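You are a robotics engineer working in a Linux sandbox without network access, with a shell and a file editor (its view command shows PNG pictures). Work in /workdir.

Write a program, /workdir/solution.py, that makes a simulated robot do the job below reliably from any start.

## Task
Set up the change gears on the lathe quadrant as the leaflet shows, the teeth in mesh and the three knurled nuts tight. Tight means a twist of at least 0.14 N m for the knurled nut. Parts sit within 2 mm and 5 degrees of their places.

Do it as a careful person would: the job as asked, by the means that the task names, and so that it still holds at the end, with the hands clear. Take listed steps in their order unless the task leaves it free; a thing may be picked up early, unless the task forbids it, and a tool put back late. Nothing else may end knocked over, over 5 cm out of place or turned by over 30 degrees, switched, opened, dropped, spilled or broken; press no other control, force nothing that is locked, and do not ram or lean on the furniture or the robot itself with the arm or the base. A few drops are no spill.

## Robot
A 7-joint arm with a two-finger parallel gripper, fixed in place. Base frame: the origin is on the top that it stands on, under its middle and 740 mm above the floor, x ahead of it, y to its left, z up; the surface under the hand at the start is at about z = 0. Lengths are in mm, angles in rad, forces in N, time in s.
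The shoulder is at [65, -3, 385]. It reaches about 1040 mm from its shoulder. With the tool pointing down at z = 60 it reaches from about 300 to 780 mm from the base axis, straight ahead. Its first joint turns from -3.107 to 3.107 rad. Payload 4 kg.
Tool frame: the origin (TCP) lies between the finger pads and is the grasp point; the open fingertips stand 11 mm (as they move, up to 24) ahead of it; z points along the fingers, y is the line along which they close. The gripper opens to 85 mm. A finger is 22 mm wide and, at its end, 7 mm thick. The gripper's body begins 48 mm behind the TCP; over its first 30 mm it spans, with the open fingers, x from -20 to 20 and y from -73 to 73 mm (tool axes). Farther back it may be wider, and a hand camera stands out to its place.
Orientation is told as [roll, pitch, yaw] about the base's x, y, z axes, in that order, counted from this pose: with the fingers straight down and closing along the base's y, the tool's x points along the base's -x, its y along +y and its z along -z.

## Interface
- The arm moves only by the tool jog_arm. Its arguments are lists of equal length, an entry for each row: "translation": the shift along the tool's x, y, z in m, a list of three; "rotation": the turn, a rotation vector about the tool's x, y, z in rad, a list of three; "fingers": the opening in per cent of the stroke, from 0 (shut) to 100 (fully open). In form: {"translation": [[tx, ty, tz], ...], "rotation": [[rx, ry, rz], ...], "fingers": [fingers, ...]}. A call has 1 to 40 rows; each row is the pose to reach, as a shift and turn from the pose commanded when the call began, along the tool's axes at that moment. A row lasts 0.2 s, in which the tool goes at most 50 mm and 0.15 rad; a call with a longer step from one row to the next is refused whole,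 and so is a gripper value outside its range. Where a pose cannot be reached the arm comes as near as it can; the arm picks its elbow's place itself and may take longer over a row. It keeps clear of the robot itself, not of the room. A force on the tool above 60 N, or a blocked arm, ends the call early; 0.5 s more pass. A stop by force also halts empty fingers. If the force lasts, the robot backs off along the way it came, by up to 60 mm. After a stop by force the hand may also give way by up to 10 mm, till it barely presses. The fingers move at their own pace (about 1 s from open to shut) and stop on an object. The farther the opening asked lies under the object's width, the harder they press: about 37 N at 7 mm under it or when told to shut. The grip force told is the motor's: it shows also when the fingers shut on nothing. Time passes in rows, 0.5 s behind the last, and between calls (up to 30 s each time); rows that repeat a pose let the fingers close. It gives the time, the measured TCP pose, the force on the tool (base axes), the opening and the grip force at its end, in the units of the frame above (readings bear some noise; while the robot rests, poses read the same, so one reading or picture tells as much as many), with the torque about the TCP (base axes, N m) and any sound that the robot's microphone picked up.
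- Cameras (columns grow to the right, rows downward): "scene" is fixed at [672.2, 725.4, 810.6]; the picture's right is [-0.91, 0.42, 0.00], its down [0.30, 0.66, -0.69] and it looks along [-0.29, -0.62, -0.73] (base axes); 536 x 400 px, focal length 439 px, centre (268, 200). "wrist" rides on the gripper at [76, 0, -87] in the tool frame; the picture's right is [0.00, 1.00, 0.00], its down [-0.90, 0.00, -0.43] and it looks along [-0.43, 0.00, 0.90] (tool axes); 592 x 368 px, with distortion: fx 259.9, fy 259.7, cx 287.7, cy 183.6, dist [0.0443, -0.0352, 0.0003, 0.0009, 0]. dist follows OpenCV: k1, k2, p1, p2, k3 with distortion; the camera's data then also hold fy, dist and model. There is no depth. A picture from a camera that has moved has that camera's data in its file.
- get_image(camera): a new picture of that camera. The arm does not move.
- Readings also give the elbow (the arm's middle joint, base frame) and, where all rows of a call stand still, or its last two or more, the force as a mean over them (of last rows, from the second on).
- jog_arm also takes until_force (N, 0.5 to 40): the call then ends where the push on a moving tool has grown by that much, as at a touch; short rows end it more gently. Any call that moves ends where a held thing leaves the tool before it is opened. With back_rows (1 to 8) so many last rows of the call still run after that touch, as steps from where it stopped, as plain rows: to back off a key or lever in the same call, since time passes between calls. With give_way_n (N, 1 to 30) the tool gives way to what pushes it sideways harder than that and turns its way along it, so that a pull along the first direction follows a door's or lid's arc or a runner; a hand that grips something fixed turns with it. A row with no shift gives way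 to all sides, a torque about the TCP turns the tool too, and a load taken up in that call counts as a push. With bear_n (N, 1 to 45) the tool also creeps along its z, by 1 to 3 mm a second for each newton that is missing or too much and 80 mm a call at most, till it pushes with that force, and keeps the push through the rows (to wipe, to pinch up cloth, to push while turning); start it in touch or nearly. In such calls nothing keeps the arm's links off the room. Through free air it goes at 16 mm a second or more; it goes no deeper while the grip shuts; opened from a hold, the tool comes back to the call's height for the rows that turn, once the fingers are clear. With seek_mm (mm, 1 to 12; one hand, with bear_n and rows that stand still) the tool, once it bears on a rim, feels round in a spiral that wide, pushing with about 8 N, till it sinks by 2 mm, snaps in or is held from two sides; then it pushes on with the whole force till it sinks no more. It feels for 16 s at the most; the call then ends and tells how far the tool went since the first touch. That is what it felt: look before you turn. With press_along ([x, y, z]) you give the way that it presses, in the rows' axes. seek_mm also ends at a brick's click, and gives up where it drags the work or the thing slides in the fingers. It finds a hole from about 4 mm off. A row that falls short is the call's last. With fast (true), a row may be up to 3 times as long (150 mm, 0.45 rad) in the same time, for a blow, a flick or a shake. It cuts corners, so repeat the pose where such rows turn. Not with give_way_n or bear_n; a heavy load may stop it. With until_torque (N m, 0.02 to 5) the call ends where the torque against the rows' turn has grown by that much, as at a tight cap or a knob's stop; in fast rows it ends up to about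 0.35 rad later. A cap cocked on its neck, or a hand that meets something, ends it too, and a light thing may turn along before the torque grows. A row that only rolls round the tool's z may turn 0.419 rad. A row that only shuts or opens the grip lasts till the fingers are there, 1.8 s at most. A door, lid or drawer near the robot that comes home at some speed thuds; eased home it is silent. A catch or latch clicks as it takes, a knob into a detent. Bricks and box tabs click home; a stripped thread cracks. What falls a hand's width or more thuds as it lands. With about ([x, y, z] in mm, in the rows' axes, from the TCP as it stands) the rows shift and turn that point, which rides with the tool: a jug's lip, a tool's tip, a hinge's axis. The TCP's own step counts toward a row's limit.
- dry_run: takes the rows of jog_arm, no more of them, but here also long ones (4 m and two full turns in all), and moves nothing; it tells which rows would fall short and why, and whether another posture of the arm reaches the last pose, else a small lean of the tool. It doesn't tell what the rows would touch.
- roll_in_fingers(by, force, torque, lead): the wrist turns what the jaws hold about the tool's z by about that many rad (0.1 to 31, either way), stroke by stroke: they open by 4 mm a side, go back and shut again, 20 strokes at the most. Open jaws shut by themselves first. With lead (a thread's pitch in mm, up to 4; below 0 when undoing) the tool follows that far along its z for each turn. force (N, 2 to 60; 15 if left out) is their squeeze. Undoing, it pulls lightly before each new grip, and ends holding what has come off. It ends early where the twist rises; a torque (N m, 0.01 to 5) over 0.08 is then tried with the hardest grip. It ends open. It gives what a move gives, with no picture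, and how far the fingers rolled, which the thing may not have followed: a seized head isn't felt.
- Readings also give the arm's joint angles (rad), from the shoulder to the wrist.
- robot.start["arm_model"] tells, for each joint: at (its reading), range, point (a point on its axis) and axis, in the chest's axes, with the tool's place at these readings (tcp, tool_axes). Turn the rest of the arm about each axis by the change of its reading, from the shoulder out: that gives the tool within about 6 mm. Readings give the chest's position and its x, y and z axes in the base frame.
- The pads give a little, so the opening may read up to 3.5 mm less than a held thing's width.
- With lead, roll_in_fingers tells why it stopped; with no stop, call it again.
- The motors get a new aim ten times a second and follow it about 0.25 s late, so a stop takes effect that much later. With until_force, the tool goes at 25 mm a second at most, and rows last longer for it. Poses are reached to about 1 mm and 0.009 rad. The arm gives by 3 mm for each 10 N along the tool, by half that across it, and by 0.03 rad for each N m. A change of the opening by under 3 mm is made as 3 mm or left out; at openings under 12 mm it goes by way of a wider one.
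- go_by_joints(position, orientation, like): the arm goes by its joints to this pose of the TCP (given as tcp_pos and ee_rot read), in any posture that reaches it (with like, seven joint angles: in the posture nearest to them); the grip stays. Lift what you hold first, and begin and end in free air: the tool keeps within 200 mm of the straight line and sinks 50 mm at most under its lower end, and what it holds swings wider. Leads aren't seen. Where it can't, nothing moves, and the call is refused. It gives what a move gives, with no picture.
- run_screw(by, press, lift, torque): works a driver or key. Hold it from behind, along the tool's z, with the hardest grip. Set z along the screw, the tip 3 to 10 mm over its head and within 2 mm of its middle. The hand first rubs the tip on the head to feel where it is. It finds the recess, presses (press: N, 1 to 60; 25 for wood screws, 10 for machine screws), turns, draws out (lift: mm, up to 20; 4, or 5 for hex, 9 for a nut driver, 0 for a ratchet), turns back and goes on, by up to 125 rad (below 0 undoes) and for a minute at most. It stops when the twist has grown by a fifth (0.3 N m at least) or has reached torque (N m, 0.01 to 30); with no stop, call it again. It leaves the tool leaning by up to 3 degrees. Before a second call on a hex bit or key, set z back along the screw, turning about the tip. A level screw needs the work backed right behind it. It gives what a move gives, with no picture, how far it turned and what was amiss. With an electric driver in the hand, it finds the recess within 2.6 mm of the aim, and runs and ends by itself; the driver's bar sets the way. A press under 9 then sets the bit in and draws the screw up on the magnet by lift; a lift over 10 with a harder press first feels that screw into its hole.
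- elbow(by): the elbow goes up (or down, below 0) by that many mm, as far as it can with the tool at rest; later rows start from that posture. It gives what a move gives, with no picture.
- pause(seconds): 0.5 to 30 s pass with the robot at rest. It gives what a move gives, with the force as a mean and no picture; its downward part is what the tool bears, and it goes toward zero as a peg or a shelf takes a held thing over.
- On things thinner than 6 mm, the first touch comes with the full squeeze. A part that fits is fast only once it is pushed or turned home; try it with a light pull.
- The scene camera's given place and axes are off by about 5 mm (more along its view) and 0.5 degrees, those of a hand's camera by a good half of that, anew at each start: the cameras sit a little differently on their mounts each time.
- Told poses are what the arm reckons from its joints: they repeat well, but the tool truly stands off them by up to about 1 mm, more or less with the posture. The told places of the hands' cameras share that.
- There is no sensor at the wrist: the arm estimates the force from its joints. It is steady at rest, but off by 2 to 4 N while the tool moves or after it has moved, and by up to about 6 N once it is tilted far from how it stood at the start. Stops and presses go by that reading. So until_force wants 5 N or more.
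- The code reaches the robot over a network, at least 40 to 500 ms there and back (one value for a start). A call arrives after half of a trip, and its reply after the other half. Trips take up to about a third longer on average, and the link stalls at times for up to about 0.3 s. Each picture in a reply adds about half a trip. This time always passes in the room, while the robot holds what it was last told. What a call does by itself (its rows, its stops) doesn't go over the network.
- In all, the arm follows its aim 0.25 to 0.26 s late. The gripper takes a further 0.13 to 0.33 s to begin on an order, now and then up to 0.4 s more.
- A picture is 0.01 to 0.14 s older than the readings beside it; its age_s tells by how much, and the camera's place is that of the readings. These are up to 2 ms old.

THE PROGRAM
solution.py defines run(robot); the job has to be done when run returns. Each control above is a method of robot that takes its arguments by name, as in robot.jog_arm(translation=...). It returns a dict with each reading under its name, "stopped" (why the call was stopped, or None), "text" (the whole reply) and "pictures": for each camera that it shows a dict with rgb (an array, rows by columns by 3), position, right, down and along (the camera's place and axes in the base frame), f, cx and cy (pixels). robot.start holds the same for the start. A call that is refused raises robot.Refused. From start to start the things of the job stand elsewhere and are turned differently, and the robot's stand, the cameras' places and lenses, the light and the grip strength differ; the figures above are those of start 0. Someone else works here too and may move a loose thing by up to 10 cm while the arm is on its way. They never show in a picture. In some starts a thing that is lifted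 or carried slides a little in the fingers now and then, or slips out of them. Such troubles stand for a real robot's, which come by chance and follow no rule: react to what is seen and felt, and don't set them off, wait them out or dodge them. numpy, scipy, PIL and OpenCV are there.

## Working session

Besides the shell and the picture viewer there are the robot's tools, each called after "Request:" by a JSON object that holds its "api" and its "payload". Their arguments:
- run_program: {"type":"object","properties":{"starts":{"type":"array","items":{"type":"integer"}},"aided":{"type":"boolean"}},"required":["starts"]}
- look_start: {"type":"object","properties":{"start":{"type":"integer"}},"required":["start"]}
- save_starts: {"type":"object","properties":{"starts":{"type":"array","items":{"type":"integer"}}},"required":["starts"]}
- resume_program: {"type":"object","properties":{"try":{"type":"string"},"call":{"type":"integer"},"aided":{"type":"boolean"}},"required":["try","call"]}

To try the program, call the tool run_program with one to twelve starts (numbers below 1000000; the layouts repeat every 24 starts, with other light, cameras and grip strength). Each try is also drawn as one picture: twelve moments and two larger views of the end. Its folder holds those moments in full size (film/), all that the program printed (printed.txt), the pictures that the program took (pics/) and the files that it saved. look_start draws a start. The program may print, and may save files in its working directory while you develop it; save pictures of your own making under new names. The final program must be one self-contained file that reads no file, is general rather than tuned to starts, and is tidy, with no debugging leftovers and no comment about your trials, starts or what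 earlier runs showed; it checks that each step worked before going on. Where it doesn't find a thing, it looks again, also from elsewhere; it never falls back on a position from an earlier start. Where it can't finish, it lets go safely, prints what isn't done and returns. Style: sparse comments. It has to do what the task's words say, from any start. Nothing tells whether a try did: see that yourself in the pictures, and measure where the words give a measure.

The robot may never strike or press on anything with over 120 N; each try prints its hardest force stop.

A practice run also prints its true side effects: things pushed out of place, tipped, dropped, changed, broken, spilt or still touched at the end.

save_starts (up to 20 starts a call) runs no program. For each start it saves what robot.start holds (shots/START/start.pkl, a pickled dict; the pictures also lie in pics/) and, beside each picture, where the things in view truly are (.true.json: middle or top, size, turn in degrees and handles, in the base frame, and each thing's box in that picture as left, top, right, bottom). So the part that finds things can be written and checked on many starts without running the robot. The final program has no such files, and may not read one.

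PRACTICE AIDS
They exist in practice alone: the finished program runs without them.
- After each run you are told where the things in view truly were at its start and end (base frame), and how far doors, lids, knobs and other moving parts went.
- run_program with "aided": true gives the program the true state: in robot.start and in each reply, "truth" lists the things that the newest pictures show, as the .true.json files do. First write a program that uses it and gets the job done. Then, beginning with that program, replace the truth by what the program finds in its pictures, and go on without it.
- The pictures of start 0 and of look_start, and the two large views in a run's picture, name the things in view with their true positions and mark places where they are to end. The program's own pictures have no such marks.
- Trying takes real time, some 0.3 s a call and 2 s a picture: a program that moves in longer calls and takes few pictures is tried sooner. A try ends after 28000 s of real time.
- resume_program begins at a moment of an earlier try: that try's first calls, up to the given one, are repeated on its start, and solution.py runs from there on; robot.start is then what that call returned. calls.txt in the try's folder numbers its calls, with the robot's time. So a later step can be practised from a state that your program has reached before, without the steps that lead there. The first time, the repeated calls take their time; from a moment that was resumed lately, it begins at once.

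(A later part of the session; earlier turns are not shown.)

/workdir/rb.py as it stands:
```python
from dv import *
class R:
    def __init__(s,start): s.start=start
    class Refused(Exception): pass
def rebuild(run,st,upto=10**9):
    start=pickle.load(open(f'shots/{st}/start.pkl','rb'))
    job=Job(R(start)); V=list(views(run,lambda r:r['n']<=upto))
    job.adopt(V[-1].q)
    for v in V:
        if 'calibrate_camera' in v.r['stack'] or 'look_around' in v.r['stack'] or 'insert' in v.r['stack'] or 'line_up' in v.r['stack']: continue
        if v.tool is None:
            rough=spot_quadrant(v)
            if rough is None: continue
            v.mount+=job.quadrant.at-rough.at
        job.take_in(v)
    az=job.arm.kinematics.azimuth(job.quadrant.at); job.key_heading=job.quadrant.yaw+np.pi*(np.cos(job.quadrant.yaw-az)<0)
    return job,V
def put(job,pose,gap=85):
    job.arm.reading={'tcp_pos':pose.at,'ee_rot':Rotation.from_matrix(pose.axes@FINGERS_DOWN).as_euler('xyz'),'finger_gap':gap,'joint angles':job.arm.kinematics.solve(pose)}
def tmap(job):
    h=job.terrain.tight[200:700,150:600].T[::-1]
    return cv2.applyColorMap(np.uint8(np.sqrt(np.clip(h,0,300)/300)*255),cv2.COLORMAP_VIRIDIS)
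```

```bash
cd /workdir && cat src/e_arm.py && cat t31.py && cat t32.py
```

```text
# ---------------------------------------------------------------- the arm

class Setback(Exception):
    """A step went wrong in a way that another try may mend."""


class Lost(Setback):
    """The part has left the fingers."""


class Unfinished(Exception):
    """The job can't go on."""


class Kinematics:
    def __init__(self, start):
        model = start["arm_model"]
        chest = Pose(np.array(start["chest position"]), np.array(start["chest axes"]).T)
        axes = np.array(model["axis"]) @ chest.axes.T
        self.axes = axes / np.linalg.norm(axes, axis=1, keepdims=True)
        self.points = chest.outer(model["point"])
        self.tool = chest @ Pose(np.array(model["tcp"]), np.array(model["tool_axes"]).T)
        self.angles, self.limits = np.array(model["at"]), np.array(model["range"])
        tool, points, _ = self.forward(np.zeros(7))
        self.shoulder = np.append(points[0, :2], points[1, 2])
        self.lengths = np.diff([points[1, 2], points[3, 2], points[5, 2], tool.at[2]])

    def forward(self, angles):
        link, points, axes = Pose(np.zeros(3)), [], []
        turns = turned(self.axes * (angles - self.angles)[:, None])
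        for point, axis, turn in zip(self.points, self.axes, turns):
            points.append(link.outer(point))
            axes.append(link.axes @ axis)
            link = link @ Pose(point - turn @ point, turn)
        return link @ self.tool, np.array(points), np.array(axes)

    def solve(self, pose):
        """Joint angles for the pose with the elbow up, or None."""
        upper, fore, hand = self.lengths
        wrist = pose.at - hand * pose.axes[:, 2] - self.shoulder
        bend = (wrist @ wrist - upper ** 2 - fore ** 2) / (2 * upper * fore)
        if not -0.79 < bend < 0.955 or np.hypot(*wrist[:2]) < 190:
            return None
        base, elbow = bearing(wrist), np.arccos(bend)
        lift = np.arctan2(np.hypot(*wrist[:2]), wrist[2]) - np.arctan2(fore * np.sin(elbow), upper + fore * bend)
        rest = (spin(base) @ nod(lift + elbow)).T @ pose.axes @ np.diag([-1.0, -1.0, 1.0])
        x, y, z = rest[:, 2]
        twist = np.arctan2(y * np.sign(x), abs(x) + 0.002 / (abs(x) + abs(y) + 0.002))
        flex = np.arctan2(x * np.cos(twist) + y * np.sin(twist), z)
        roll = bearing(((spin(twist) @ nod(flex)).T @ rest)[:, 0])
        angles = np.array([base, lift, 0, elbow, -twist, flex, -roll])
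        for _ in range(4):
            tool, points, axes = self.forward(angles)
            miss = np.append((pose.at - tool.at) / 300, Rotation.from_matrix(pose.axes @ tool.axes.T).as_rotvec())
            slopes = np.hstack([np.cross(axes, tool.at - points) / 300, axes])
            angles = angles + slopes @ np.linalg.solve(slopes.T @ slopes + 1e-4 * np.eye(6), miss)
        room = np.minimum(angles - self.limits[:, 0], self.limits[:, 1] - angles)
        return angles if np.linalg.norm(miss) < 0.01 and room.min() > 0.05 and room[6] > 0.3 else None

    def azimuth(self, point):
        return bearing(point - self.shoulder)


def box_surface(box, spacing, margin=0):
    sides = [np.linspace(low - margin, high + margin, int((high - low + 2 * margin) / spacing) + 2)
             for low, high in box]
    points = lattice(*sides)
    outer = np.ones(points.shape[:3], bool)
    outer[1:-1, 1:-1, 1:-1] = False
    return points[outer]


@functools.lru_cache(None)
def hand_points(gap):
    finger = np.vstack([box_surface(box, 7) for box in finger_boxes(gap)])
    body = [((40, 100), (-24, 24), (-125, -72)), ((0, 102), (-45, 45), (-190, -130)),
            ((-68, 0), (-38, 38), (-145, -85)), ((-9, 9), (-61, 61), (-92, -82))]
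    wrist = [48 * heading(full_turn(20)) - back * UP for back in range(75, 370, 13)]
    return np.vstack([finger, finger * [1, -1, 1], *wrist] + [box_surface(box, 13, 5) for box in body])


class Arm:
    """Moves the hand and keeps track of the pose that it was last told."""

    def __init__(self, robot):
        self.robot, self.reading = robot, robot.start
        self.kinematics = Kinematics(robot.start)
        self.aim, self.opening = self.pose, STROKE
        self.mount, self.outside_mount = np.zeros(6), np.zeros(3)

    @property
    def pose(self):
        return tool_pose(self.reading)

    @property
    def gap(self):
        return self.reading["finger_gap"]

    def look(self):
        return View(self.robot.get_image(camera="wrist")["pictures"]["wrist"], self.mount, self.pose, self.gap)

    def look_from_outside(self):
        return View(self.robot.get_image(camera="scene")["pictures"]["scene"], self.outside_mount)

    def jog(self, goal, step=25.0, rest=1, **options):
        """Goes straight to the goal; tells whether it got there without being stopped."""
        way = self.aim.inverse() @ goal
        turn, length = Rotation.from_matrix(way.axes).as_rotvec(), np.linalg.norm(way.at)
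        rows = int(np.clip(np.ceil(max(length / step, np.linalg.norm(turn) / 0.1)), 1, 40 - rest))
        shares = np.minimum(np.arange(1, rows + rest + 1) / rows, 1)
        self.reading = self.robot.jog_arm(
            translation=np.outer(shares, way.at / 1000).tolist(), rotation=np.outer(shares, turn).tolist(),
            fingers=[100 * self.opening / STROKE] * len(shares), **options)
        stopped, text = self.reading["stopped"], self.reading["text"]
        if not stopped and "reach" not in text and "bear_n" not in options:
            self.aim = goal
            return True
        if "on the row's line" in text and length > 1:
            share = np.clip(self.aim.inner(self.pose.at) @ way.at / length ** 2, 0, 1)
            self.aim = self.aim @ Pose(share * way.at, turned(share * turn))
        else:
            self.aim = self.pose
        return False

    def rise(self, by, step=25.0):
        return self.jog(self.aim.shifted(by * UP), step)

    def set_fingers(self, opening):
        self.opening = float(np.clip(opening, 0, STROKE))
        self.jog(self.aim, rest=2)

    def swing(self, goal, angles, splits=2):
        """Goes to the goal by the joints; tells whether it got there."""
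        orientation = Rotation.from_matrix(goal.axes @ FINGERS_DOWN).as_euler("xyz")
        try:
            self.reading = self.robot.go_by_joints(
                position=goal.at.tolist(), orientation=orientation.tolist(), like=angles.tolist())
        except self.robot.Refused:
            middle = (self.reading["joint angles"] + angles) / 2
            halves = (self.kinematics.forward(middle)[0], middle), (goal, angles)
            return splits > 0 and all(self.swing(*half, splits - 1) for half in halves)
        there = not self.reading["stopped"] and np.linalg.norm(self.pose.at - goal.at) < 4
        self.aim = goal if there else self.pose
        return there

    def route(self, goal, clearance):
        """Waypoints to the goal whose joint paths keep `clearance` above zero, or None."""
        start = np.array(self.reading["joint angles"])
        allowed = min(0, clearance(self.pose) - 3)

        def leg(begin, pose):
            end = self.kinematics.solve(pose)
            if end is None:
                return None
            shares = np.linspace(0, 1, int(abs(end - begin).max() / 0.03) + 5)
            path = [self.kinematics.forward(begin + share * (end - begin))[0] for share in shares]
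            if any(clearance(tool) < allowed for tool in path[1:]):
                return None
            places = np.array([tool.at for tool in path])
            wide = np.linalg.norm(places - places[0] - np.outer(shares, places[-1] - places[0]), axis=1).max() > 170
            if wide or places[:, 2].min() < places[[0, -1], 2].min() - 40:
                middle = (begin + end) / 2
                return [(self.kinematics.forward(middle)[0], middle), (pose, end)]
            return [(pose, end)]

        def raised(pose, by):
            """The pose lifted, and drawn in or swung about the shoulder where the arm needs that."""
            inward = -heading(self.kinematics.azimuth(pose.at))
            choices = [pose.shifted(by * UP + draw * inward) for draw in (0, 40, -40, 100, -100)]
            shoulder, hoist = self.kinematics.shoulder, turned(np.cross(UP, inward) * by / 650)
            choices.append(Pose(shoulder + hoist @ (pose.at - shoulder), hoist @ pose.axes))
            return next((choice for choice in choices if self.kinematics.solve(choice) is not None), pose)

        lifts = (0, 50, 130, 280)
        for first, last in sorted(itertools.product(lifts, lifts), key=lambda pair: sum(pair) + 60 * all(pair)):
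            stops = [raised(self.pose, first)] * bool(first) + [raised(goal, last)] * bool(last) + [goal]
            route = [(self.pose, start)]
            for stop in stops:
                onward = leg(route[-1][1], stop)
                if onward is None:
                    break
                route += onward
            else:
                return route[1:]
        return None

    def screw_down(self):
        """Rolls the held nut some turns further; tells the twist at which it stopped, or 0."""
        self.reading = self.robot.roll_in_fingers(by=15.7, force=15, torque=NUT_TORQUE, lead=PITCH)
        self.aim, self.opening = self.pose, self.gap
        why = self.reading["stopped"] or ""
        if slipping := re.search(r"slip, at about (\d+\.\d+)", why):
            return float(slipping[1])
        return NUT_TORQUE * ("rose to the torque" in why)
from rb import *
job,V=rebuild('026_start33',33,44)
part=[p for p in job.loose if p.kind is BUSH and np.hypot(*(p.pose.at[:2]-[738,533]))<20][0]
part.pose=Pose(np.array([738,533.,0]),spin(np.radians(143)))
job.fitted={k:Part(KN[m],Pose(a,x)) for k,(m,a,x) in V[-1].r['fitted'].items()}
goal=job.goal(STEPS[1])
for trim in (0,4,8,12):
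    job.redraw(part,trim); a=job.planner.staging_grasp(part,goal)
    if a:
        worst=1e9
        for s in np.linspace(0,1,10):
          for gap in (18,round(a.opening)):
            P=a.pose.shifted(s*a.back).outer(hand_points(gap)); d=P[:,1]-447.5
            inside=(d>0)&(d<193)&(P[:,2]<np.minimum(2.05*d+5,265))
            if inside.any(): worst=min(worst,(P[inside,0]-687).min())
        print(trim,a.pose.at,a.pose.axes[:,2],a.back,a.opening,'side clearance',worst)
    else: print(trim,None)
from rb import *
job,V=rebuild('026_start33',33,44)
part=[p for p in job.loose if p.kind is BUSH and np.hypot(*(p.pose.at[:2]-[738,533]))<20][0]
part.pose=Pose(np.array([738,533.,0]),spin(np.radians(143)))
job.redraw(part,0); K=job.arm.kinematics; print(K.shoulder,K.lengths)
def side_clear(pose,gap):
    P=pose.outer(hand_points(gap)); d=P[:,1]-447.5
    inside=(d>0)&(d<193)&(P[:,2]<np.minimum(2.05*d+5,265))
    return (P[inside,0]-687).min() if inside.any() else 99
for lean in (24,35,43,50,56,62,68,75):
    row=[]
    for side in range(30,131,10):
        pose=grasp_pose(part,np.radians(side),np.radians(lean))
        ok=K.solve(pose) is not None
        row.append(f"{side}:{min(side_clear(pose,18),side_clear(pose,26)):.0f}/{pose.outer(hand_points(26))[:,2].min():.0f}" if ok else f"{side}:--")
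    print(lean,*row)
```

```bash
cd /workdir && cat src/g_job.py
```

```text
# ---------------------------------------------------------------- the job

class Job:
    def __init__(self, robot):
        self.arm = Arm(robot)
        self.quadrant = self.terrain = self.planner = None
        self.key_heading = 0.0
        self.loose, self.rejected, self.misread, self.references = [], [], [], []
        self.fitted, self.keys, self.tight = {}, {}, set()
        self.held = self.pushed_home = None
        self.any_fell = False

    # ------------------------------------------------------------ getting about

    def other_than(self, part):
        """The loose parts, without this one under whatever name it is listed."""
        return [other for other in self.loose if np.linalg.norm((other.middle - part.middle) * LEVEL) > 16]

    def redraw(self, without=None, trim=0):
        parts = self.loose if without is None else self.other_than(without)
        self.terrain.draw(self.quadrant, parts + list(self.fitted.values()), trim)

    def go(self, goal):
        """Goes to the goal through free air; tells whether it got there."""
        route = self.arm.route(goal, lambda pose: self.planner.room(pose, self.arm.gap, self.held))
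        arrived = bool(route) and all(self.arm.swing(*waypoint) for waypoint in route)
        self.check_hold()
        return arrived

    def travel(self, goal):
        for _ in range(2):
            if self.go(goal):
                return
            self.arm.rise(np.clip(260 - self.arm.pose.at[2], 0, 60))
            self.check_hold()
        self.planner.barred.append(goal)
        raise Setback("found no way there")

    def check_hold(self):
        if self.held is not None and (self.arm.gap < self.held.width - 5
                                      or "left the tool" in (self.arm.reading["stopped"] or "")):
            kind, self.held, self.any_fell = self.held.kind, None, True
            raise Lost(f"the {kind.name} isn't in the fingers")

    def open_hand(self):
        if self.arm.gap < STROKE - 3 or self.arm.opening < STROKE:
            self.arm.set_fingers(STROKE)

    def look_at(self, target, height, aside=0.0, unlike=()):
        """A picture from above the target, which also updates the map; None if it can't be had."""
        self.open_hand()
        poses = (pose for pose in self.planner.vantages(target, height, aside) if all(
            np.hypot(*(pose.outer(CAMERA_AT) - view.camera.at)[:2]) > 60 for view in unlike))
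        if any(map(self.go, itertools.islice(poses, 8))):
            return self.take_in(self.arm.look())
        return None

    def take_in(self, view):
        """Brings the map and the list of loose parts up to date with a picture."""
        self.terrain.learn(view)
        found = [part for part in spot_parts(view, self.quadrant)
                 if not any(other.kind is part.kind and other.pose.near(part.pose, 12) for other in self.rejected)]
        for part in list(self.loose):
            twins = [other for other in found if other.pose.near(part.pose, 16 + 4 * max(other.blur, part.blur))]
            tone, seen = view.look(part.pose.outer(face_points(part.kind)))
            sharper = seen.all() and view.pixel_size(part.pose.at) < 1.4 * part.blur
            if twins and not sharper:
                found = [other for other in found if other not in twins]
            elif twins or (seen.all() and is_bench(tone).mean() > 0.7):
                self.loose.remove(part)
            elif sharper:
                part.score /= 2
        self.loose += found
        self.redraw()
        return view

    # ------------------------------------------------------------ finding things

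    def adopt(self, quadrant):
        self.quadrant, self.terrain = quadrant, Terrain(quadrant)
        self.planner = Planner(self.arm.kinematics, self.terrain)
        self.redraw()

    def find_quadrant(self):
        outside = self.arm.look_from_outside()
        rough = spot_quadrant(outside)
        shoulder = self.arm.kinematics.shoulder * LEVEL
        start = self.arm.kinematics.azimuth(self.arm.pose.at)
        places = [] if rough is None else [rough.at]
        for place in places + [shoulder + 480 * heading(start + turn) for turn in (0, 0.7, -0.7, 1.4, -1.4)]:
            pose = Pose(place + 440 * UP, hand_axes(self.arm.kinematics.azimuth(place), 0.44))
            pose = pose.shifted(-pose.axes @ CAMERA_AT)
            lowest = min(self.arm.pose.at[2] - 30, 285)
            route = self.arm.route(pose, lambda tool: tool.at[2] - lowest)
            if route and all(self.arm.swing(*waypoint) for waypoint in route):
                view = self.arm.look()
                quadrant = spot_quadrant(view)
                if quadrant is not None:
                    self.adopt(fit_quadrant(view, quadrant, [5, 5, 0.08], (4, 3, 2, 2)))
                    if rough is not None and np.linalg.norm(rough.at - self.quadrant.at) < 60:
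                        outside.mount += self.quadrant.at - rough.at
                        self.take_in(outside)
                    self.take_in(view)
                    return
        raise Unfinished("the quadrant wasn't found")

    def survey(self, places, height):
        for x, y in places:
            self.look_at(self.quadrant.outer([x, y, 0]), height)

    def calibrate_camera(self):
        azimuth = self.arm.kinematics.azimuth(self.quadrant.at)
        for height in (105, 130, 90):
            views = [self.arm.look() for side in azimuth + np.array([-1.5, 0, 1.5])
                     if self.go(Pose(self.quadrant.at - 12 * heading(side) + height * UP, hand_axes(side)))]
            if len(views) < 2:
                continue
            quadrant, fit = calibrate(views, self.quadrant)
            if fit > 0.5:
                self.quadrant = quadrant
                self.key_heading = quadrant.yaw + np.pi * (np.cos(quadrant.yaw - azimuth) < 0)
                return
            self.arm.mount[:] = 0
        raise Unfinished("the quadrant couldn't be measured")

    def forget(self, kind, pose):
        """Takes the loose parts of this kind near the pose off the list, and returns them."""
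        near = [part for part in self.loose if part.kind is kind and part.pose.near(pose, 25)]
        self.loose = [part for part in self.loose if part not in near]
        return near

    def examine(self, candidate, aside):
        """The part that a close look finds where the candidate was spotted, or None."""
        kind, view = candidate.kind, self.look_at(candidate.middle * LEVEL, 175, aside)
        part = (self.forget(kind, candidate.pose) + [candidate])[0]
        if view is not None:
            guess = Pose(part.middle * LEVEL)
            pose, match, _ = measure(view, kind, guess.at, 14)
            fits = match > (0.46 if kind is BUSH else 0.33)
            upright = fits and not any(pose.near(other, 10) for other in self.misread)
            doubtful = not upright or (match < 0.55 and not kind.teeth)
            if self.any_fell and doubtful and new_thing(kind, view, None, guess.outer(face_points(kind))).mean() > 0.35:
                fallen = self.examine_all_round(part, view)
                if fallen.score > 0.63 and (fallen.pose.tilt > 0.4 or not upright):
                    return Part(kind, fallen.pose, 2.0, view.pixel_size(pose.at), askew=True)
            if fits:
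                return Part(kind, pose, 2.0, view.pixel_size(pose.at))
        self.rejected.append(part)
        return None

    def examine_all_round(self, part, first_view):
        """The part as it lies, by pictures from up to three sides."""
        views = [first_view]
        for _ in range(2):
            views += filter(None, [self.look_at(part.middle * LEVEL, 175, 75, views)])
        self.forget(part.kind, part.pose)
        neighbours = [other.points for other in self.other_than(part)
                      if other.score > 0.7 and not other.pose.near(part.pose, other.kind.reach + 3)]
        plate = self.quadrant.outer(lattice([-1, 1], [-1, 1], [0, 1]) * [*PLATE, 8])
        for view, body in itertools.product(views, neighbours + [plate]):
            view.mask(body, 5)
        pose, fit = locate(part.kind, [(view, None) for view in views], part.middle, self.quadrant)
        return Part(part.kind, pose, fit * (len(views) > 1))

    def search_again(self, height):
        for part in self.loose:
            part.blur = max(part.blur, 1.5)
        self.take_in(self.arm.look_from_outside())
        self.survey([(-260, 40), (-200, -170), (60, -150), (340, -120), (340, 130), (40, 110)], height)

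    def find(self, kind):
        """A loose part of this kind, measured from close by."""
        own_side = NEXT_JOB[0][0] + 15
        for attempt, (least_score, least_x) in enumerate(((0.45, own_side), (0.25, own_side), (0.25, -np.inf))):
            if attempt:
                self.rejected = self.rejected if attempt == 1 else []
                self.search_again(200 + 50 * attempt)
            for _ in range(6):
                likely = [part for part in self.loose
                          if part.kind is kind and part.score > least_score and not self.terrain.in_leaflet(part.middle)
                          and self.quadrant.inner(part.middle)[0] > least_x]
                if not likely:
                    break
                part = self.examine(max(likely, key=lambda part: (
                    part.score - np.linalg.norm(part.pose.at - self.quadrant.at) / 1500)), 35 * attempt)
                if part is not None:
                    self.loose.append(part)
                    return part
        raise Unfinished(f"no {kind.name} was found")

    # ------------------------------------------------------------ picking up and putting down

    def plan_grasp(self, part, goal):
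        """An approach to the part, and whether that grip suits the stud."""
        self.redraw(without=part)
        approach = None if part.askew else self.planner.direct_grasp(part, goal)
        if approach:
            return approach, True
        for trim in (0, 4, 8, 12):
            self.redraw(part, trim)
            approach = self.planner.rescue_grasp(part) if part.askew else self.planner.staging_grasp(part, goal)
            if approach:
                return approach, False
        self.loose = self.other_than(part)
        self.rejected.append(part)
        raise Setback(f"the {part.kind.name} can't be reached")

    def line_up(self, part, goal):
        """Brings the open hand in front of the part; returns the approach and whether it suits the stud."""
        for _ in range(4):
            approach, direct = self.plan_grasp(part, goal)
            self.travel(approach.entry)
            if part.askew:
                return approach, direct
            view, planned = self.arm.look(), part.pose
            pose, match, clarity = measure(view, part.kind, planned.at, 7)
            if match < 0.3:
                self.take_in(view)
                self.misread.append(planned)
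                raise Setback(f"the {part.kind.name} isn't where it was")
            agrees = part.kind is not NUT and clarity > 0.25 and abs(wrap(pose.yaw - planned.yaw)) < 0.2
            part.pose = pose if agrees else Pose(pose.at, planned.axes)
            if part.kind is BUSH and direct and not agrees:
                # A key that isn't seen from here is on the far side.
                part.pose = pose if clarity > 0.25 else Pose(pose.at, spin(bearing(pose.at - view.camera.at)))
            elif pose.near(planned, 3.5):
                approach.pose = part.pose @ approach.held.pose.inverse()
                return approach, direct
        raise Setback(f"the {part.kind.name} couldn't be measured")

    def take(self, approach):
        arm, kind = self.arm, approach.held.kind
        arm.opening = approach.opening
        arm.jog(approach.entry, rest=2)
        if arm.jog(approach.pose, step=5, until_force=9) or arm.pose.near(approach.pose, 3):
            arm.set_fingers(0)
            if -5 < arm.gap - approach.held.width < 2 * (kind.reach - kind.radius) + 6:
                self.held = approach.held
                self.held.pose = arm.pose.inverse() @ approach.pose @ self.held.pose
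                self.held.pose.at[1] -= self.held.middle[1]
                return
            arm.set_fingers(approach.opening)
        self.planner.barred.append(approach.pose)
        arm.jog(approach.entry, step=10)
        raise Lost(f"the fingers didn't get the {kind.name}")

    def way_out(self, part):
        """The level shift that frees a part from under the fitted ones."""
        shift = np.zeros(3)
        for other in self.fitted.values():
            if part.middle[2] < other.pose.at[2]:
                under = part.points[part.points[:, 2] < other.pose.at[2] + 3] + shift - other.pose.at
                overlap = other.kind.reach + 2 - np.hypot(*under[:, :2].T).min()
                shift += max(overlap, 0) * unit((part.middle - other.pose.at) * LEVEL)
        return shift

    def pick(self, part, goal):
        """Takes the part up; tells whether it is held fit for its stud."""
        approach, direct = self.line_up(part, goal)
        self.loose = self.other_than(part)
        self.take(approach)
        shift = self.way_out(part)
        if shift.any():
            self.arm.jog(self.arm.aim.shifted(shift + UP), step=4, until_force=15)
            self.check_hold()
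        self.arm.jog(approach.entry.shifted(shift), step=12, **{"until_force": 25} if part.askew else {})
        self.check_hold()
        return direct

    def release(self, spare, back):
        self.held = None
        self.arm.set_fingers(self.arm.gap + spare)
        self.arm.jog(self.arm.aim.shifted(back), step=15)

    def put_down(self, goal):
        for _ in range(3):
            approach = self.planner.put_down(self.held, goal)
            if approach is not None and self.go(approach.entry):
                break
            self.planner.barred += [approach.entry] if approach else []
            self.arm.rise(np.clip(260 - self.arm.pose.at[2], 0, 60))
            self.check_hold()
        else:
            raise Unfinished(f"there is no place to put the {self.held.kind.name} down")
        self.arm.jog(approach.pose.shifted(-1.5 * UP), step=4, until_force=7)
        self.check_hold()
        place = self.arm.pose.outer(self.held.middle) * LEVEL
        self.loose.append(Part(self.held.kind, Pose(place), 3.0))
        self.rejected = [part for part in self.rejected if not part.pose.near(Pose(place), 40)]
        self.release(14, approach.back)
        self.redraw()

    # ------------------------------------------------------------ fitting

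    def held_height(self):
        return (self.arm.pose @ self.held.pose).at[2]

    def bring(self, at, z, yaw, **options):
        """Moves the held part upright to this place."""
        self.arm.jog(Pose(np.append(at[:2], z), spin(yaw)) @ self.held.pose.inverse(), **options)
        self.check_hold()

    def slide_down(self, at, z, yaw, keyed):
        """Lowers the held part to z, feeling for the way where it catches; returns its place and yaw."""
        slack = 1.5 if self.held.kind is NUT else 3.5
        for turn in (0, 0.08, -0.08, 0.16, -0.16, 0.25, -0.25) if keyed else (0, 0):
            if turn:
                self.bring(at, self.held_height() + 2, yaw + turn, step=2, rest=0)
            self.bring(at, z - 2, yaw + turn, step=3, until_force=12)
            if self.held_height() > max(52.5, z + slack) and not turn:
                self.arm.jog(self.arm.aim, rest=2, bear_n=10, seek_mm=2.5)
                self.check_hold()
                at = (self.arm.pose @ self.held.pose).at
                self.bring(at, z - 2, yaw, step=3, until_force=12)
            if self.held_height() < z + slack:
                return at, yaw + turn
        self.bring(at, ABOVE_STUDS, yaw, step=6)
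        raise Setback(f"the {self.held.kind.name} doesn't go onto its stud")

    def goal(self, step, quadrant=None):
        kind, stud, seat = step
        at = (quadrant or self.quadrant).outer([*STUDS[stud], seat])
        yaw = self.key_heading if kind in (BUSH, NUT) else self.keys[stud]
        if kind is BROWN:
            yaw = meshing_yaw(BROWN, at, yaw, self.fitted["middle", UPPER_SEAT])
        if kind is NUT and self.held is not None:
            yaw = self.arm.kinematics.azimuth(at) - self.held.pose.inverse().yaw
        return Pose(at, spin(yaw))

    def insert(self, step):
        kind, stud, seat = step
        self.travel(self.goal(step).shifted((ABOVE_STUDS - seat) * UP) @ self.held.pose.inverse())
        view = self.arm.look()
        self.held.pose = fit_in_hand(view, kind, self.held.pose)
        if kind is NUT and abs(self.held.middle[0]) + 20 * abs(righting_lean(self.held)) > 2:
            raise Setback("the knurled nut has slid in the fingers")
        view.mask(view.tool.outer(self.held.points), 6)
        goal = self.goal(step, refit_quadrant(view, self.quadrant))
        at, yaw = goal.at, goal.yaw
        self.bring(at, 71, yaw, step=5)
        if kind is NUT:
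            self.slide_down(at, THREAD_START, yaw, keyed=False)
            self.tighten(stud)
            return
        if seat == LOWER_SEAT and stud != "middle":
            at, yaw = self.slide_down(at, UPPER_SEAT + 4, yaw, keyed=True)
            yaw = self.turn_into_mesh(at, yaw, stud)
        at, self.keys[stud] = self.slide_down(at, seat, yaw, keyed=kind is not BUSH)
        self.bring(at, self.held_height(), self.keys[stud], rest=0)
        self.pushed_home = step
        self.release(9, (ABOVE_STUDS + 8 - seat - kind.grip_height) * UP)

    def turn_into_mesh(self, at, yaw, stud):
        """Turns the bush by the held part, so that the gear it is to carry will meet the middle one's gaps."""
        middle = self.fitted["middle", LOWER_SEAT]
        if stud == "left":
            wanted = meshing_yaw(STEEL, at, yaw, middle)
        else:
            wanted = meshing_yaw(BROWN, at, yaw, Part(BRASS, Pose(middle.pose.at, spin(self.keys["middle"]))))
        for angle in (wanted + KEY_PLAY * np.sign(wanted - yaw), wanted):
            self.bring(at, UPPER_SEAT + 3, angle)
        return wanted

    def tighten(self, stud):
        """Screws the held nut down until it has stood up to the twist three times."""
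        self.held, stops = None, 0
        for _ in range(8):
            stops += self.arm.screw_down() >= LEAST_TORQUE
            if stops == 3:
                self.tight.add(stud)
                break
        self.arm.set_fingers(2 * NUT.reach + 12)
        self.arm.rise(32, step=15)

    def retighten(self, nut, step):
        self.take(self.line_up(nut, self.goal(step))[0])
        self.tighten(step[1])

    # ------------------------------------------------------------ checking

    def look_around(self):
        self.open_hand()
        views = []
        frame = Pose(self.quadrant.at, spin(self.key_heading))
        for aside, height, leans in STATIONS:
            poses = [frame @ Pose(np.array([62 - 198 * lean, aside, height]), hand_axes(0, lean)) @ Pose(-CAMERA_AT)
                     for lean in leans]
            if not any(self.go(pose) for pose in poses if self.planner.room(pose, STROKE) > 0):
                raise Setback("the quadrant can't be seen from close by")
            views.append(self.arm.look())
        return views

    def note_keys(self, view):
        """Updates how the keys and the uppermost gears are turned."""
        quadrant = refit_quadrant(view, self.quadrant)
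        for stud, (x, y) in STUDS.items():
            seat = max((seat for place, seat in self.fitted if place == stud), default=NUT_SEAT)
            if seat == NUT_SEAT:
                continue
            part = self.fitted[stud, seat]
            if seat < UPPER_SEAT:
                bush = Pose(quadrant.outer([x, y, BUSH_SEAT]), spin(self.keys.setdefault(stud, self.key_heading)))
                bare_from = 4.0 if part.kind is BUSH else 16.0
                for angles, least in ((np.radians(np.arange(-30, 30.1, 0.5)), 0.18), (full_turn(180), 0.12)):
                    turn, clarity = key_turn(view, bush, angles, bare_from)
                    if clarity > least:
                        self.keys[stud] += wrap(turn)
                        break
            yaw = self.keys[stud]
            if part.kind.teeth:
                yaw += tooth_turn(view, part.kind, Pose(quadrant.outer([x, y, seat]), spin(yaw)))[0]
            part.pose = Pose(part.pose.at, spin(yaw))

    def inspect(self, step):
        """Notes the step's part as fitted if it sits in its place; returns it if it is elsewhere on the quadrant."""
        kind, stud, seat = step
        views = self.look_around()
        pairs = list(zip(views, self.references))
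        seats = [Pose(refit_quadrant(view, self.quadrant).outer([*STUDS[stud], seat])) for view in views]
        lift, match = height_above_seat(views, kind, seats)
        face = seats[0].shifted(lift * UP).outer(face_points(kind))
        least = 0.2 if self.pushed_home == step else 0.3 if kind.teeth else 0.39
        on_stud = match > least and np.mean([new_thing(kind, *pair, face) for pair in pairs]) > 0.4
        place = Pose(self.quadrant.outer([*STUDS[stud], seat]))
        if on_stud and lift < 2.5 and (kind is not NUT or stud in self.tight):
            self.fitted[stud, seat] = Part(kind, place)
        elif on_stud and kind is NUT:
            self.tight.discard(stud)
            return Part(NUT, place.shifted(max(lift, 0) * UP))
        elif (centre := spot_stray(kind, pairs, self.quadrant)) is not None:
            part = Part(kind, *locate(kind, pairs, centre, self.quadrant), askew=True)
            leans = part.score > 0.8 and part.pose.tilt > 0.4
            if part.score > 0.35 and over_plate(self.quadrant, part.middle, kind.reach if leans else 5):
                return part
            if part.score > 0.35:
                self.forget(kind, part.pose)
                self.loose.append(Part(kind, Pose(part.middle * LEVEL), 3.0))
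        self.references = views
        self.note_keys(views[0])
        self.redraw()
        return None

    def fit_part(self, step):
        kind, stud, seat = step
        self.planner.barred, unsure = [], False
        for _ in range(20):
            try:
                stray = self.inspect(step) if unsure else None
                if (stud, seat) in self.fitted:
                    return
                unsure = stray is not None
                if unsure and not stray.askew:
                    self.retighten(stray, step)
                elif self.pick(stray or self.find(kind), self.goal(step)):
                    self.insert(step)
                    unsure = True
                else:
                    self.put_down(self.goal(step))
            except Setback as setback:
                print(f"{setback}; trying again")
                unsure = self.recover(step, setback) or unsure
        raise Unfinished(f"the {kind.name} wouldn't go on")

    def recover(self, step, setback):
        """Empties the hand after a setback; tells whether the part may have fallen."""
        if self.held is not None:
            try:
                self.put_down(self.goal(step))
                return False
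            except Lost as loss:
                setback = loss
        if isinstance(setback, Lost):
            self.arm.set_fingers(2 * step[0].reach + 9)
            self.arm.rise(max(0, 125 - self.arm.pose.at[2]), step=12)
            self.rejected = [part for part in self.rejected if not part.pose.near(self.arm.pose, 250)]
            self.look_at(self.arm.pose.at * LEVEL, 300)
        return isinstance(setback, Lost)

    def run(self):
        self.find_quadrant()
        self.survey([(-230, 30), (300, 30)], 440)
        self.calibrate_camera()
        self.references = self.look_around()
        for step in STEPS:
            self.fit_part(step)

    def withdraw(self):
        """Sets down what the hand still holds and lifts the hand clear."""
        if self.held is not None:
            self.arm.jog(self.arm.aim.shifted(-self.arm.pose.at[2] * UP), step=12, until_force=7)
            self.release(14, 40 * UP)
        self.arm.rise(np.clip(200 - self.arm.pose.at[2], 0, 120))


def run(robot):
    job = Job(robot)
    try:
        job.run()
    except (Setback, Unfinished, robot.Refused) as trouble:
        missing = [f"{kind.name} ({stud} stud)" for kind, stud, seat in STEPS if (stud, seat) not in job.fitted]
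        print(f"Stopped: {trouble}. Not fitted: {', '.join(missing)}.")
    job.withdraw()
```

```bash
cd /workdir && cat src/a_base.py src/d_bench.py
```

```text
"""Sets up the change gears on the lathe quadrant, in the order of the leaflet.

Lengths are in mm, angles in rad. The hand's orientation is told by `side`, the
heading of the side that carries its camera, and `lean`, by which the fingers
point towards that heading instead of straight down.
"""
import functools
import itertools
import re
from dataclasses import dataclass, field

import cv2
import numpy as np
from scipy.spatial.transform import Rotation

UP, LEVEL = np.array([0.0, 0.0, 1.0]), np.array([1.0, 1.0, 0.0])
FINGERS_DOWN = np.diag([-1.0, 1.0, -1.0])
CAMERA_AT = np.array([76.2, 0.0, -86.9])
CAMERA_AXES = Rotation.from_rotvec([-0.349, -0.349, 1.5423]).as_matrix()
STROKE = 85.0
STAND = ((-116, 116), (-121, 221), (70, 104))
STAND_MARGIN = 22.0

# The quadrant's frame: origin under the middle of its plate, the label towards -y.
PLATE = np.array([90.0, 47.0])
STUDS = {"left": (-51.05, -0.9), "middle": (0.1, 10.05), "right": (47.15, -5.25)}
STUD_TIP, THREAD_START = 63.6, 61.5
BUSH_SEAT, LOWER_SEAT, UPPER_SEAT, NUT_SEAT = 26.0, 30.0, 42.0, 55.0
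PITCH = 1.25
NUT_TORQUE, LEAST_TORQUE = 0.2, 0.17
ABOVE_STUDS = 80.0
KEY_PLAY = 0.05
# Another job's things stand on the bench beyond these x, up to these heights.
NEXT_JOB = ((-385, 62), (-425, 112))
# Where the camera stands to inspect the quadrant: how far aside, how high, and the hand's possible leans.
STATIONS = ((0, 198, (0.0, 0.2)), (58, 230, (0.44, 0.22, 0.0)), (-58, 230, (0.44, 0.22, 0.0)))


@dataclass(frozen=True)
class Kind:
    name: str
    height: float
    bore: float
    radius: float
    reach: float
    grip_height: float = 1.5
    teeth: int = 0


def gear(name, teeth):
    return Kind(name, 12.0, 9.35, teeth + 2.0, teeth + 2.0, teeth=teeth)


BUSH = Kind("keyed bush", 28.0, 6.15, 9.0, 14.0, grip_height=12.0)
COLLAR = Kind("red spacing collar", 12.0, 9.4, 14.85, 14.85)
NUT = Kind("knurled nut", 16.0, 4.75, 11.55, 12.0, grip_height=3.0)
BLACK = gear("black iron gear", 28)
STEEL = gear("bright steel gear", 24)
BRASS = gear("yellow brass gear", 22)
BROWN = gear("brown fiber gear", 27)

STEPS = ([(BUSH, stud, BUSH_SEAT) for stud in STUDS]
         + [(BLACK, "middle", LOWER_SEAT), (STEEL, "left", LOWER_SEAT), (COLLAR, "right", LOWER_SEAT),
            (BRASS, "middle", UPPER_SEAT), (BROWN, "right", UPPER_SEAT), (COLLAR, "left", UPPER_SEAT)]
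         + [(NUT, stud, NUT_SEAT) for stud in STUDS])


# ---------------------------------------------------------------- geometry

def wrap(angle):
    return (angle + np.pi) % (2 * np.pi) - np.pi


def heading(angle):
    angle = np.asarray(angle, float)
    return np.stack([np.cos(angle), np.sin(angle), np.zeros_like(angle)], -1)


def bearing(vector):
    return float(np.arctan2(vector[1], vector[0]))


def turned(vector):
    return Rotation.from_rotvec(vector).as_matrix()


def spin(angle):
    c, s = np.cos(angle), np.sin(angle)
    return np.array([[c, -s, 0], [s, c, 0], [0, 0, 1.0]])


def nod(angle):
    c, s = np.cos(angle), np.sin(angle)
    return np.array([[c, 0, s], [0, 1.0, 0], [-s, 0, c]])


def hand_axes(side, lean=0.0):
    return spin(side) @ nod(-lean) @ np.diag([1.0, -1.0, -1.0])


def unit(vectors):
    return vectors / (np.linalg.norm(vectors, axis=-1, keepdims=True) + 1e-9)


def shortest_turn(start, end):
    return turned(unit(np.cross(start, end) + [1e-6, 0, 0]) * np.arccos(np.clip(start @ end, -1, 1)))


def lattice(*axes):
    return np.stack(np.meshgrid(*axes, indexing="ij"), -1).astype(float)


def full_turn(count):
    return np.arange(count) * 2 * np.pi / count


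@dataclass
class Pose:
    at: np.ndarray
    axes: np.ndarray = field(default_factory=lambda: np.eye(3))

    def __matmul__(self, other):
        return Pose(self.at + self.axes @ other.at, self.axes @ other.axes)

    def inverse(self):
        return Pose(-self.axes.T @ self.at, self.axes.T)

    def outer(self, points):
        return np.asarray(points, float) @ self.axes.T + self.at

    def inner(self, points):
        return (np.asarray(points, float) - self.at) @ self.axes

    def shifted(self, by):
        return Pose(self.at + by, self.axes)

    def spun(self, angle):
        return Pose(self.at, self.axes @ spin(angle))

    @property
    def tilt(self):
        return float(np.arccos(np.clip(self.axes[2, 2], -1, 1)))

    def near(self, other, distance, angle=np.pi):
        turn = Rotation.from_matrix(self.axes.T @ other.axes).magnitude()
        return np.linalg.norm(self.at - other.at) < distance and turn <= angle

    @property
    def yaw(self):
        return bearing(self.axes[:, 0])


def tool_pose(reading):
    axes = Rotation.from_euler("xyz", reading["ee_rot"]).as_matrix() @ FINGERS_DOWN
    return Pose(np.array(reading["tcp_pos"], float), axes)


def fingertip(gap):
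    """How far the fingertips stand ahead of the TCP."""
    return np.sqrt(57.15 ** 2 - (gap / 2 - 5.8) ** 2) - 32.8


def finger_boxes(gap):
    """Boxes (x, y and z ranges in the tool frame) around the finger on the +y side."""
    tip, face = fingertip(gap), gap / 2
    return [((-11, 11), (face, face + 7.5), (tip - 38, tip)),
            ((-8, 8), (face + 7, face + 15), (tip - 40, tip - 6)),
            ((-14, 14), (face + 1, face + 26), (tip - 62, tip - 34)),
            ((-20, 20), (0, max(face + 31, 64)), (-78, -48))]


# ---------------------------------------------------------------- the bench

@dataclass(eq=False)
class Part:
    kind: Kind
    pose: Pose
    score: float = 1.0
    blur: float = 1.0
    askew: bool = False

    @property
    def middle(self):
        return self.pose.outer(self.kind.height / 2 * UP)

    @property
    def by_ends(self):
        """Whether a held part, whose pose is told in the tool frame, is gripped by its end faces."""
        return abs(self.pose.axes[1, 2]) > 0.7

    @property
    def width(self):
        return self.kind.height if self.by_ends else 2 * self.kind.radius

    @property
    def points(self):
        kind, ray = self.kind, heading(full_turn(24))
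        return self.pose.outer(np.vstack([kind.reach * ray, kind.bore * ray, kind.reach * ray + 4 * UP,
                                          kind.radius * ray + kind.height * UP]))


def ramp(value, zero, one):
    return np.clip((value - zero) / (one - zero), 0, 1).astype(np.float32)


def colour_maps(tone):
    """For each kind, how much each spot has its colour."""
    light, red, blue = np.moveaxis(tone, -1, 0)
    grey = ramp(blue - red, 0.14, 0.28) * ramp(red, -0.36, -0.28)
    dark = ramp(light, -0.8, -1.2) * ramp(blue - red, -0.1, 0.1)
    return {BUSH: ramp(red - blue, 0.1, 0.3) * ramp(blue, 0.02, -0.06) * ramp(red + blue / 4, -0.2, 0.03),
            COLLAR: ramp(red + blue, 0.2, 0.4) * ramp(red, 0.12, 0.25),
            NUT: grey,
            BLACK: np.maximum(grey * ramp(light, 1.2, -0.2), dark),
            STEEL: grey * ramp(light, -1.4, -0.3),
            BRASS: np.maximum(ramp(blue, -0.08, -0.24), 0.6 * ramp(light, 0.35, 0.5)),
            BROWN: ramp(red + blue, 0.05, 0.14) * ramp(red, 0.0, 0.05) * ramp(red, 0.4, 0.28)}


def face_points(kind):
    radii = np.linspace(kind.bore + 1, kind.teeth - 3 if kind.teeth else kind.radius - 1, 3)
    return (radii[:, None, None] * heading(full_turn(16)) + kind.height * UP).reshape(-1, 3)


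def spot_parts(view, quadrant):
    """Loose parts in a picture, roughly, by colour and size."""
    cell = 1.5
    plane = lattice(np.arange(-540, 640, cell), np.arange(-420, 440, cell), [11.0])[:, :, 0]
    rows, columns = np.nonzero(view.look(quadrant.outer(plane[::8, ::8]))[1])
    if not len(rows):
        return []
    plane = plane[rows.min() * 8:rows.max() * 8 + 8, columns.min() * 8:columns.max() * 8 + 8]
    points = quadrant.outer(plane)
    tone, seen = view.look(points)
    bench = np.float32(is_bench(tone))
    large = cv2.morphologyEx(np.uint8(bench == 0), cv2.MORPH_OPEN, np.ones((49, 49)))
    fixtures = np.zeros_like(view.clear)
    for corners in (quadrant.outer(lattice([-91, 91], [-48.5, 48.5], [0, 8])), lattice(*STAND),
                    quadrant.outer(lattice([-79, 79], [-35, 41], [40, 55])),
                    quadrant.outer(lattice([-64, 60], [-18, 23], [55, 72]))):
        if view.camera.inner(corners)[..., 2].min() > 10:
            cv2.fillConvexPoly(fixtures, view.hull(corners), 1)
    seen = np.float32(seen & (resample(fixtures, view.project(points)) < 0.5))
    distance = np.linalg.norm(lattice(*[np.arange(-30, 31) * cell] * 2), axis=-1)

    def mean(values, inner, outer, least):
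        ring = np.float32((distance >= inner) & (distance < outer))
        total, cover = (cv2.filter2D(image, -1, ring / ring.sum(), borderType=cv2.BORDER_CONSTANT)
                        for image in (values * seen, seen))
        return total / np.maximum(cover, least)

    found = []
    for kind, colour in colour_maps(tone).items():
        edge = kind.teeth - 1.5 if kind.teeth else kind.reach - 1.5
        face = (mean(colour, kind.bore + 1, edge, 0.85) + mean(colour, edge - 3, edge, 0.85)) / 2
        beyond = mean(colour, kind.reach + 1.5, kind.reach + 7, 0.3)
        around = mean(bench, kind.reach + 6, kind.reach + 14, 0.3)
        score = (face - beyond) * ramp(around, 0.1, 0.7) * (1 - large / 2)
        peaks = (score > 0.3) & (score == cv2.dilate(score, np.ones((9, 9))))
        found += [Part(kind, Pose(point * LEVEL), float(value), view.pixel_size(point))
                  for point, value in zip(points[peaks], score[peaks])]
    parts = []
    for part in sorted(found, key=lambda part: -part.score - 0.1 * bool(part.kind.teeth)):
        if all(np.linalg.norm(part.pose.at - other.pose.at) > part.kind.radius + other.kind.radius - 4
               for other in parts):
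            parts.append(part)
    return parts


def new_thing(kind, view, before, points, unseen=0.5):
    """How surely a part of this kind covers these points: 0 to 1. `before` is the same view without it."""
    tone, seen = view.look(points)
    colour = colour_maps(tone)[kind]
    if before is None:
        return np.where(seen, np.maximum(colour, 0.6 * ~is_bench(tone)), unseen)
    old, was_seen = before.look(points)
    light, red, blue = np.moveaxis(tone - old, -1, 0)
    change = np.hypot(np.hypot(red, blue) / 0.13, np.maximum(light / 0.3, -light / 0.6))
    return np.where(seen & was_seen, ramp(change, 0.5, 1.4) * np.maximum(colour, 0.8 * ~is_bench(tone)), unseen)


def tubes(kind):
    """A part's body as outer radii with their extents along the axis, counted from its middle."""
    half = kind.height / 2
    if kind is BUSH:
        return [(kind.radius, -half, half), (kind.reach, -half, 4 - half)]
    return [(kind.teeth + 0.8 if kind.teeth else kind.radius, -half, half)]


def covers(kind, middles, axes, eye, rays):
    """Which rays from the eye meet the part, for each of several middles and axes."""
    offset = np.float32(eye - middles)
    start, rate = np.float32(offset * axes).sum(1, keepdims=True), np.float32(axes) @ rays.T + 1e-6
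    a, b = 1 - rate ** 2 + 1e-6, offset @ rays.T - start * rate
    c = (offset ** 2).sum(1, keepdims=True) - start ** 2
    met = False
    for radius, low, high in tubes(kind):
        enter, leave = (np.clip((z - start) / rate, 0, 600) for z in (low, high))
        nearest = np.clip(-b / a, np.minimum(enter, leave), np.maximum(enter, leave))
        first, last, least = ((a * t + 2 * b) * t + c for t in (enter, leave, nearest))
        met = met | ((enter != leave) & (least < radius ** 2) & (np.maximum(first, last) > kind.bore ** 2))
    return met


def over_plate(quadrant, points, margin=0.0):
    return (abs(quadrant.inner(points)[..., :2]) < PLATE + np.asarray(margin)[..., None]).all(-1)


def locate(kind, pairs, centre, quadrant):
    """The pose of a part that lies any way near the centre, by its silhouettes, and how well they fit."""
    steps = np.linspace(-1, 1, 38) * (1.2 * np.hypot(kind.reach, kind.height / 2) + 9)
    patch = centre + lattice(steps, steps, [0]).reshape(-1, 3)
    sights = [(view.camera.at, np.float32(unit(patch - view.camera.at)), new_thing(kind, view, before, patch))
              for view, before in pairs]
    random = np.random.default_rng(0)

    def settled(middles, axes):
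        rest = np.max([radius * np.hypot(*axes[:, :2].T) - z * axes[:, 2]
                       for radius, *ends in tubes(kind) for z in ends], 0)
        middles[:, 2] = np.maximum(middles[:, 2] * over_plate(quadrant, middles), rest)
        return middles, axes, sum(covers(kind, middles, axes, eye, rays) @ np.float32(cue - 0.5)
                                  for eye, rays, cue in sights)

    middles, axes, scores = settled(centre + random.normal(0, 2, (300, 3)), unit(random.normal(size=(300, 3))))
    for count, scale in zip(np.int32(np.geomspace(40, 3, 22)), np.geomspace(1, 0.08, 22)):
        best, young = np.argsort(-scores)[:count], 300 // count
        noise = scale * random.normal(size=(2, count, young, 3))
        noise[:, :, 0] = 0
        middles, axes, scores = settled((middles[best, None] + 3.5 * noise[0]).reshape(-1, 3),
                                        unit(axes[best, None] + 0.25 * noise[1]).reshape(-1, 3))
        winners = np.arange(count) * young + scores.reshape(count, young).argmax(1)
        middles, axes, scores = middles[winners], axes[winners], scores[winners]
    middle, axis = middles[scores.argmax()], axes[scores.argmax()]
    met = np.array([covers(kind, middle[None], axis[None], eye, rays).reshape(38, 38) for eye, rays, _ in sights])
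    cue = np.reshape([cue for *_, cue in sights], met.shape)
    around = np.array([cv2.dilate(np.uint8(each), np.ones((9, 9))) for each in met]) > met
    shown = ramp(cue, 0.5, 0.8)
    fit = shown[met].sum() / max((cue[met] != 0.5).sum() + shown[around].sum(), 1)
    if kind is not BUSH and axis[2] < 0:
        axis = -axis
    return Pose(middle - kind.height / 2 * axis, shortest_turn(UP, axis)), float(fit)


def spot_stray(kind, pairs, quadrant):
    """Roughly where a part lies that has come onto the quadrant between two sets of pictures, or None."""
    cell = 2.5
    space = quadrant.outer(lattice(np.arange(-135, 136, cell), np.arange(-95, 96, cell), np.arange(6, 75, 4)))
    width = 2 * round(0.8 * kind.reach / cell) + 1
    maps = [cv2.blur(np.float32(new_thing(kind, *pair, space, unseen=0.25)), (width, width)) for pair in pairs]
    agreed = abs(cv2.blur(np.float32(np.prod(maps, 0)), (3, 3))) ** (1 / len(maps))
    agreed *= over_plate(quadrant, space, kind.reach + 20 * (space[..., 2] < 2 * kind.reach))
    best = np.unravel_index(agreed.argmax(), agreed.shape)
    return space[best] if agreed[best] > 0.3 else None


class Terrain:
    """How high things stand on the bench, on a grid along the quadrant."""

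    CELL, HALF = 2.0, np.array([900.0, 700.0])

    def __init__(self, frame):
        self.frame = frame
        x, y = (np.arange(-half, half, 2 * self.CELL) + self.CELL / 2 for half in self.HALF)
        self.grid = frame.outer(lattice(x, y, [0])[:, :, 0])
        self.behind = y > 130
        self.bare = np.zeros(self.grid.shape[:2], bool)
        self.tight = self.roomy = self.hidden = None

    def learn(self, view):
        tone, seen = view.look(self.grid)
        bare = cv2.morphologyEx(np.uint8(is_bench(tone) & seen), cv2.MORPH_OPEN, np.ones((5, 5)))
        if view.tool is None:
            bare = cv2.erode(bare, np.ones((5, 5)))
        _, labels, stats, _ = cv2.connectedComponentsWithStats(bare, connectivity=4)
        self.bare |= (bare > 0) & (stats[labels, cv2.CC_STAT_AREA] > 900)

    def cells(self, points):
        return (self.frame.inner(points)[..., :2] + self.HALF) / self.CELL

    def backdrop(self):
        """Whatever hides the bench behind the quadrant is taken for a leaflet that leans back."""
        covered = cv2.morphologyEx(np.uint8(~self.bare), cv2.MORPH_OPEN, np.ones((19, 19))) * self.behind
        depth = np.zeros(covered.shape, np.float32)
        for row in np.flatnonzero(self.behind):
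            depth[:, row] = (depth[:, row - 1] + 2 * self.CELL) * covered[:, row]
        depth = cv2.dilate(depth, np.ones((13, 1))) * cv2.dilate(np.uint8(covered), np.ones((3, 3)))
        heights = np.minimum(2.05 * depth + 10 * (depth > 0), 280).astype(np.float32)
        return cv2.resize(heights, None, fx=2, fy=2, interpolation=cv2.INTER_NEAREST)

    def draw(self, quadrant, parts, trim=0):
        """Puts the robot's stand, the quadrant and these parts on the map; `trim` shrinks the surroundings."""
        def ring(pose, radius):
            return pose.outer((radius + 1) * heading(full_turn(24)))

        def block(pose, *sides):
            return pose.outer([[x, y, 0] for x, y in rectangle(*sides)])

        def hull(points):
            return cv2.convexHull(np.float32(points[:, :2]))[:, 0]

        base = Pose(np.zeros(3))
        studs = [quadrant @ Pose(np.array([x, y, 0])) for x, y in STUDS.values()]
        shapes = [(lattice(*STAND)[[0, 0, 1, 1], [0, 1, 1, 0], 0], 106), (ring(base.shifted([60, 0, 0]), 56), 480),
                  (ring(base.shifted([-70, 170, 0]), 50), 900), (block(quadrant, 0, 0, 182, 97), 8),
                  (hull(np.vstack([ring(stud, 21) for stud in studs])), BUSH_SEAT)]
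        shapes += [(ring(quadrant @ Pose(corner), 7), 15)
                   for corner in lattice([-80, 80], [-37.5, 37.5], [0]).reshape(-1, 3)]
        shapes += [(ring(stud, 6), 67) for stud in studs]
        for part in parts:
            if part.askew:
                shapes += [(hull(part.points), part.points[:, 2].max() + 2)]
            else:
                shapes += [(ring(part.pose, part.kind.radius), part.pose.at[2] + part.kind.height),
                           (ring(part.pose, part.kind.reach), part.pose.at[2] + 4)]
        things = np.zeros(np.int32(2 * self.HALF / self.CELL), np.float32)
        for corners, height in sorted(shapes, key=lambda shape: shape[1]):
            cells = self.cells(np.pad(corners[:, :2], ((0, 0), (0, 1))))[:, ::-1]
            cv2.fillConvexPoly(things, np.int32(np.round(cells * 16)), float(height), shift=4)
        backdrop, disc = self.backdrop(), cv2.getStructuringElement(cv2.MORPH_ELLIPSE, (11, 11))
        next_job = np.zeros_like(things)
        for x, height in NEXT_JOB:
            next_job[:int((x + self.HALF[0]) / self.CELL)] = height
        self.hidden = cv2.erode(backdrop, np.ones((17, 17)))
        self.tight = np.max([things, cv2.erode(backdrop, np.ones((trim + 1, trim + 1))), next_job * (trim < 12)], 0)
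        self.roomy = np.maximum(cv2.dilate(np.max([things, backdrop, next_job], 0), disc), 28) + 7

    def height_at(self, points, heights):
        rows, columns = np.clip(np.int32(self.cells(points) + 0.5), 0, np.array(heights.shape) - 1).T
        return heights[rows, columns]

    def in_leaflet(self, point):
        return self.height_at(point, self.hidden) > 25

    def clearance(self, points, heights):
        off_stand = np.linalg.norm(np.clip(points, *np.transpose(STAND)) - points, axis=1).min() - STAND_MARGIN
        return min(off_stand, (points[:, 2] - self.height_at(points, heights)).min())

    def free_spots(self, radius):
        """Places where the bench is seen to be bare all around, nearest to the quadrant first."""
        bare = cv2.morphologyEx(np.uint8(self.bare), cv2.MORPH_CLOSE, np.ones((7, 7))) & (self.tight[::2, ::2] == 0)
        room = cv2.distanceTransform(bare, cv2.DIST_L2, 5) * 2 * self.CELL
        spots = self.grid[::8, ::8][room[::8, ::8] > radius]
        return spots[np.argsort(np.linalg.norm(spots - self.frame.outer([0, -80, 0]), axis=1))]
```

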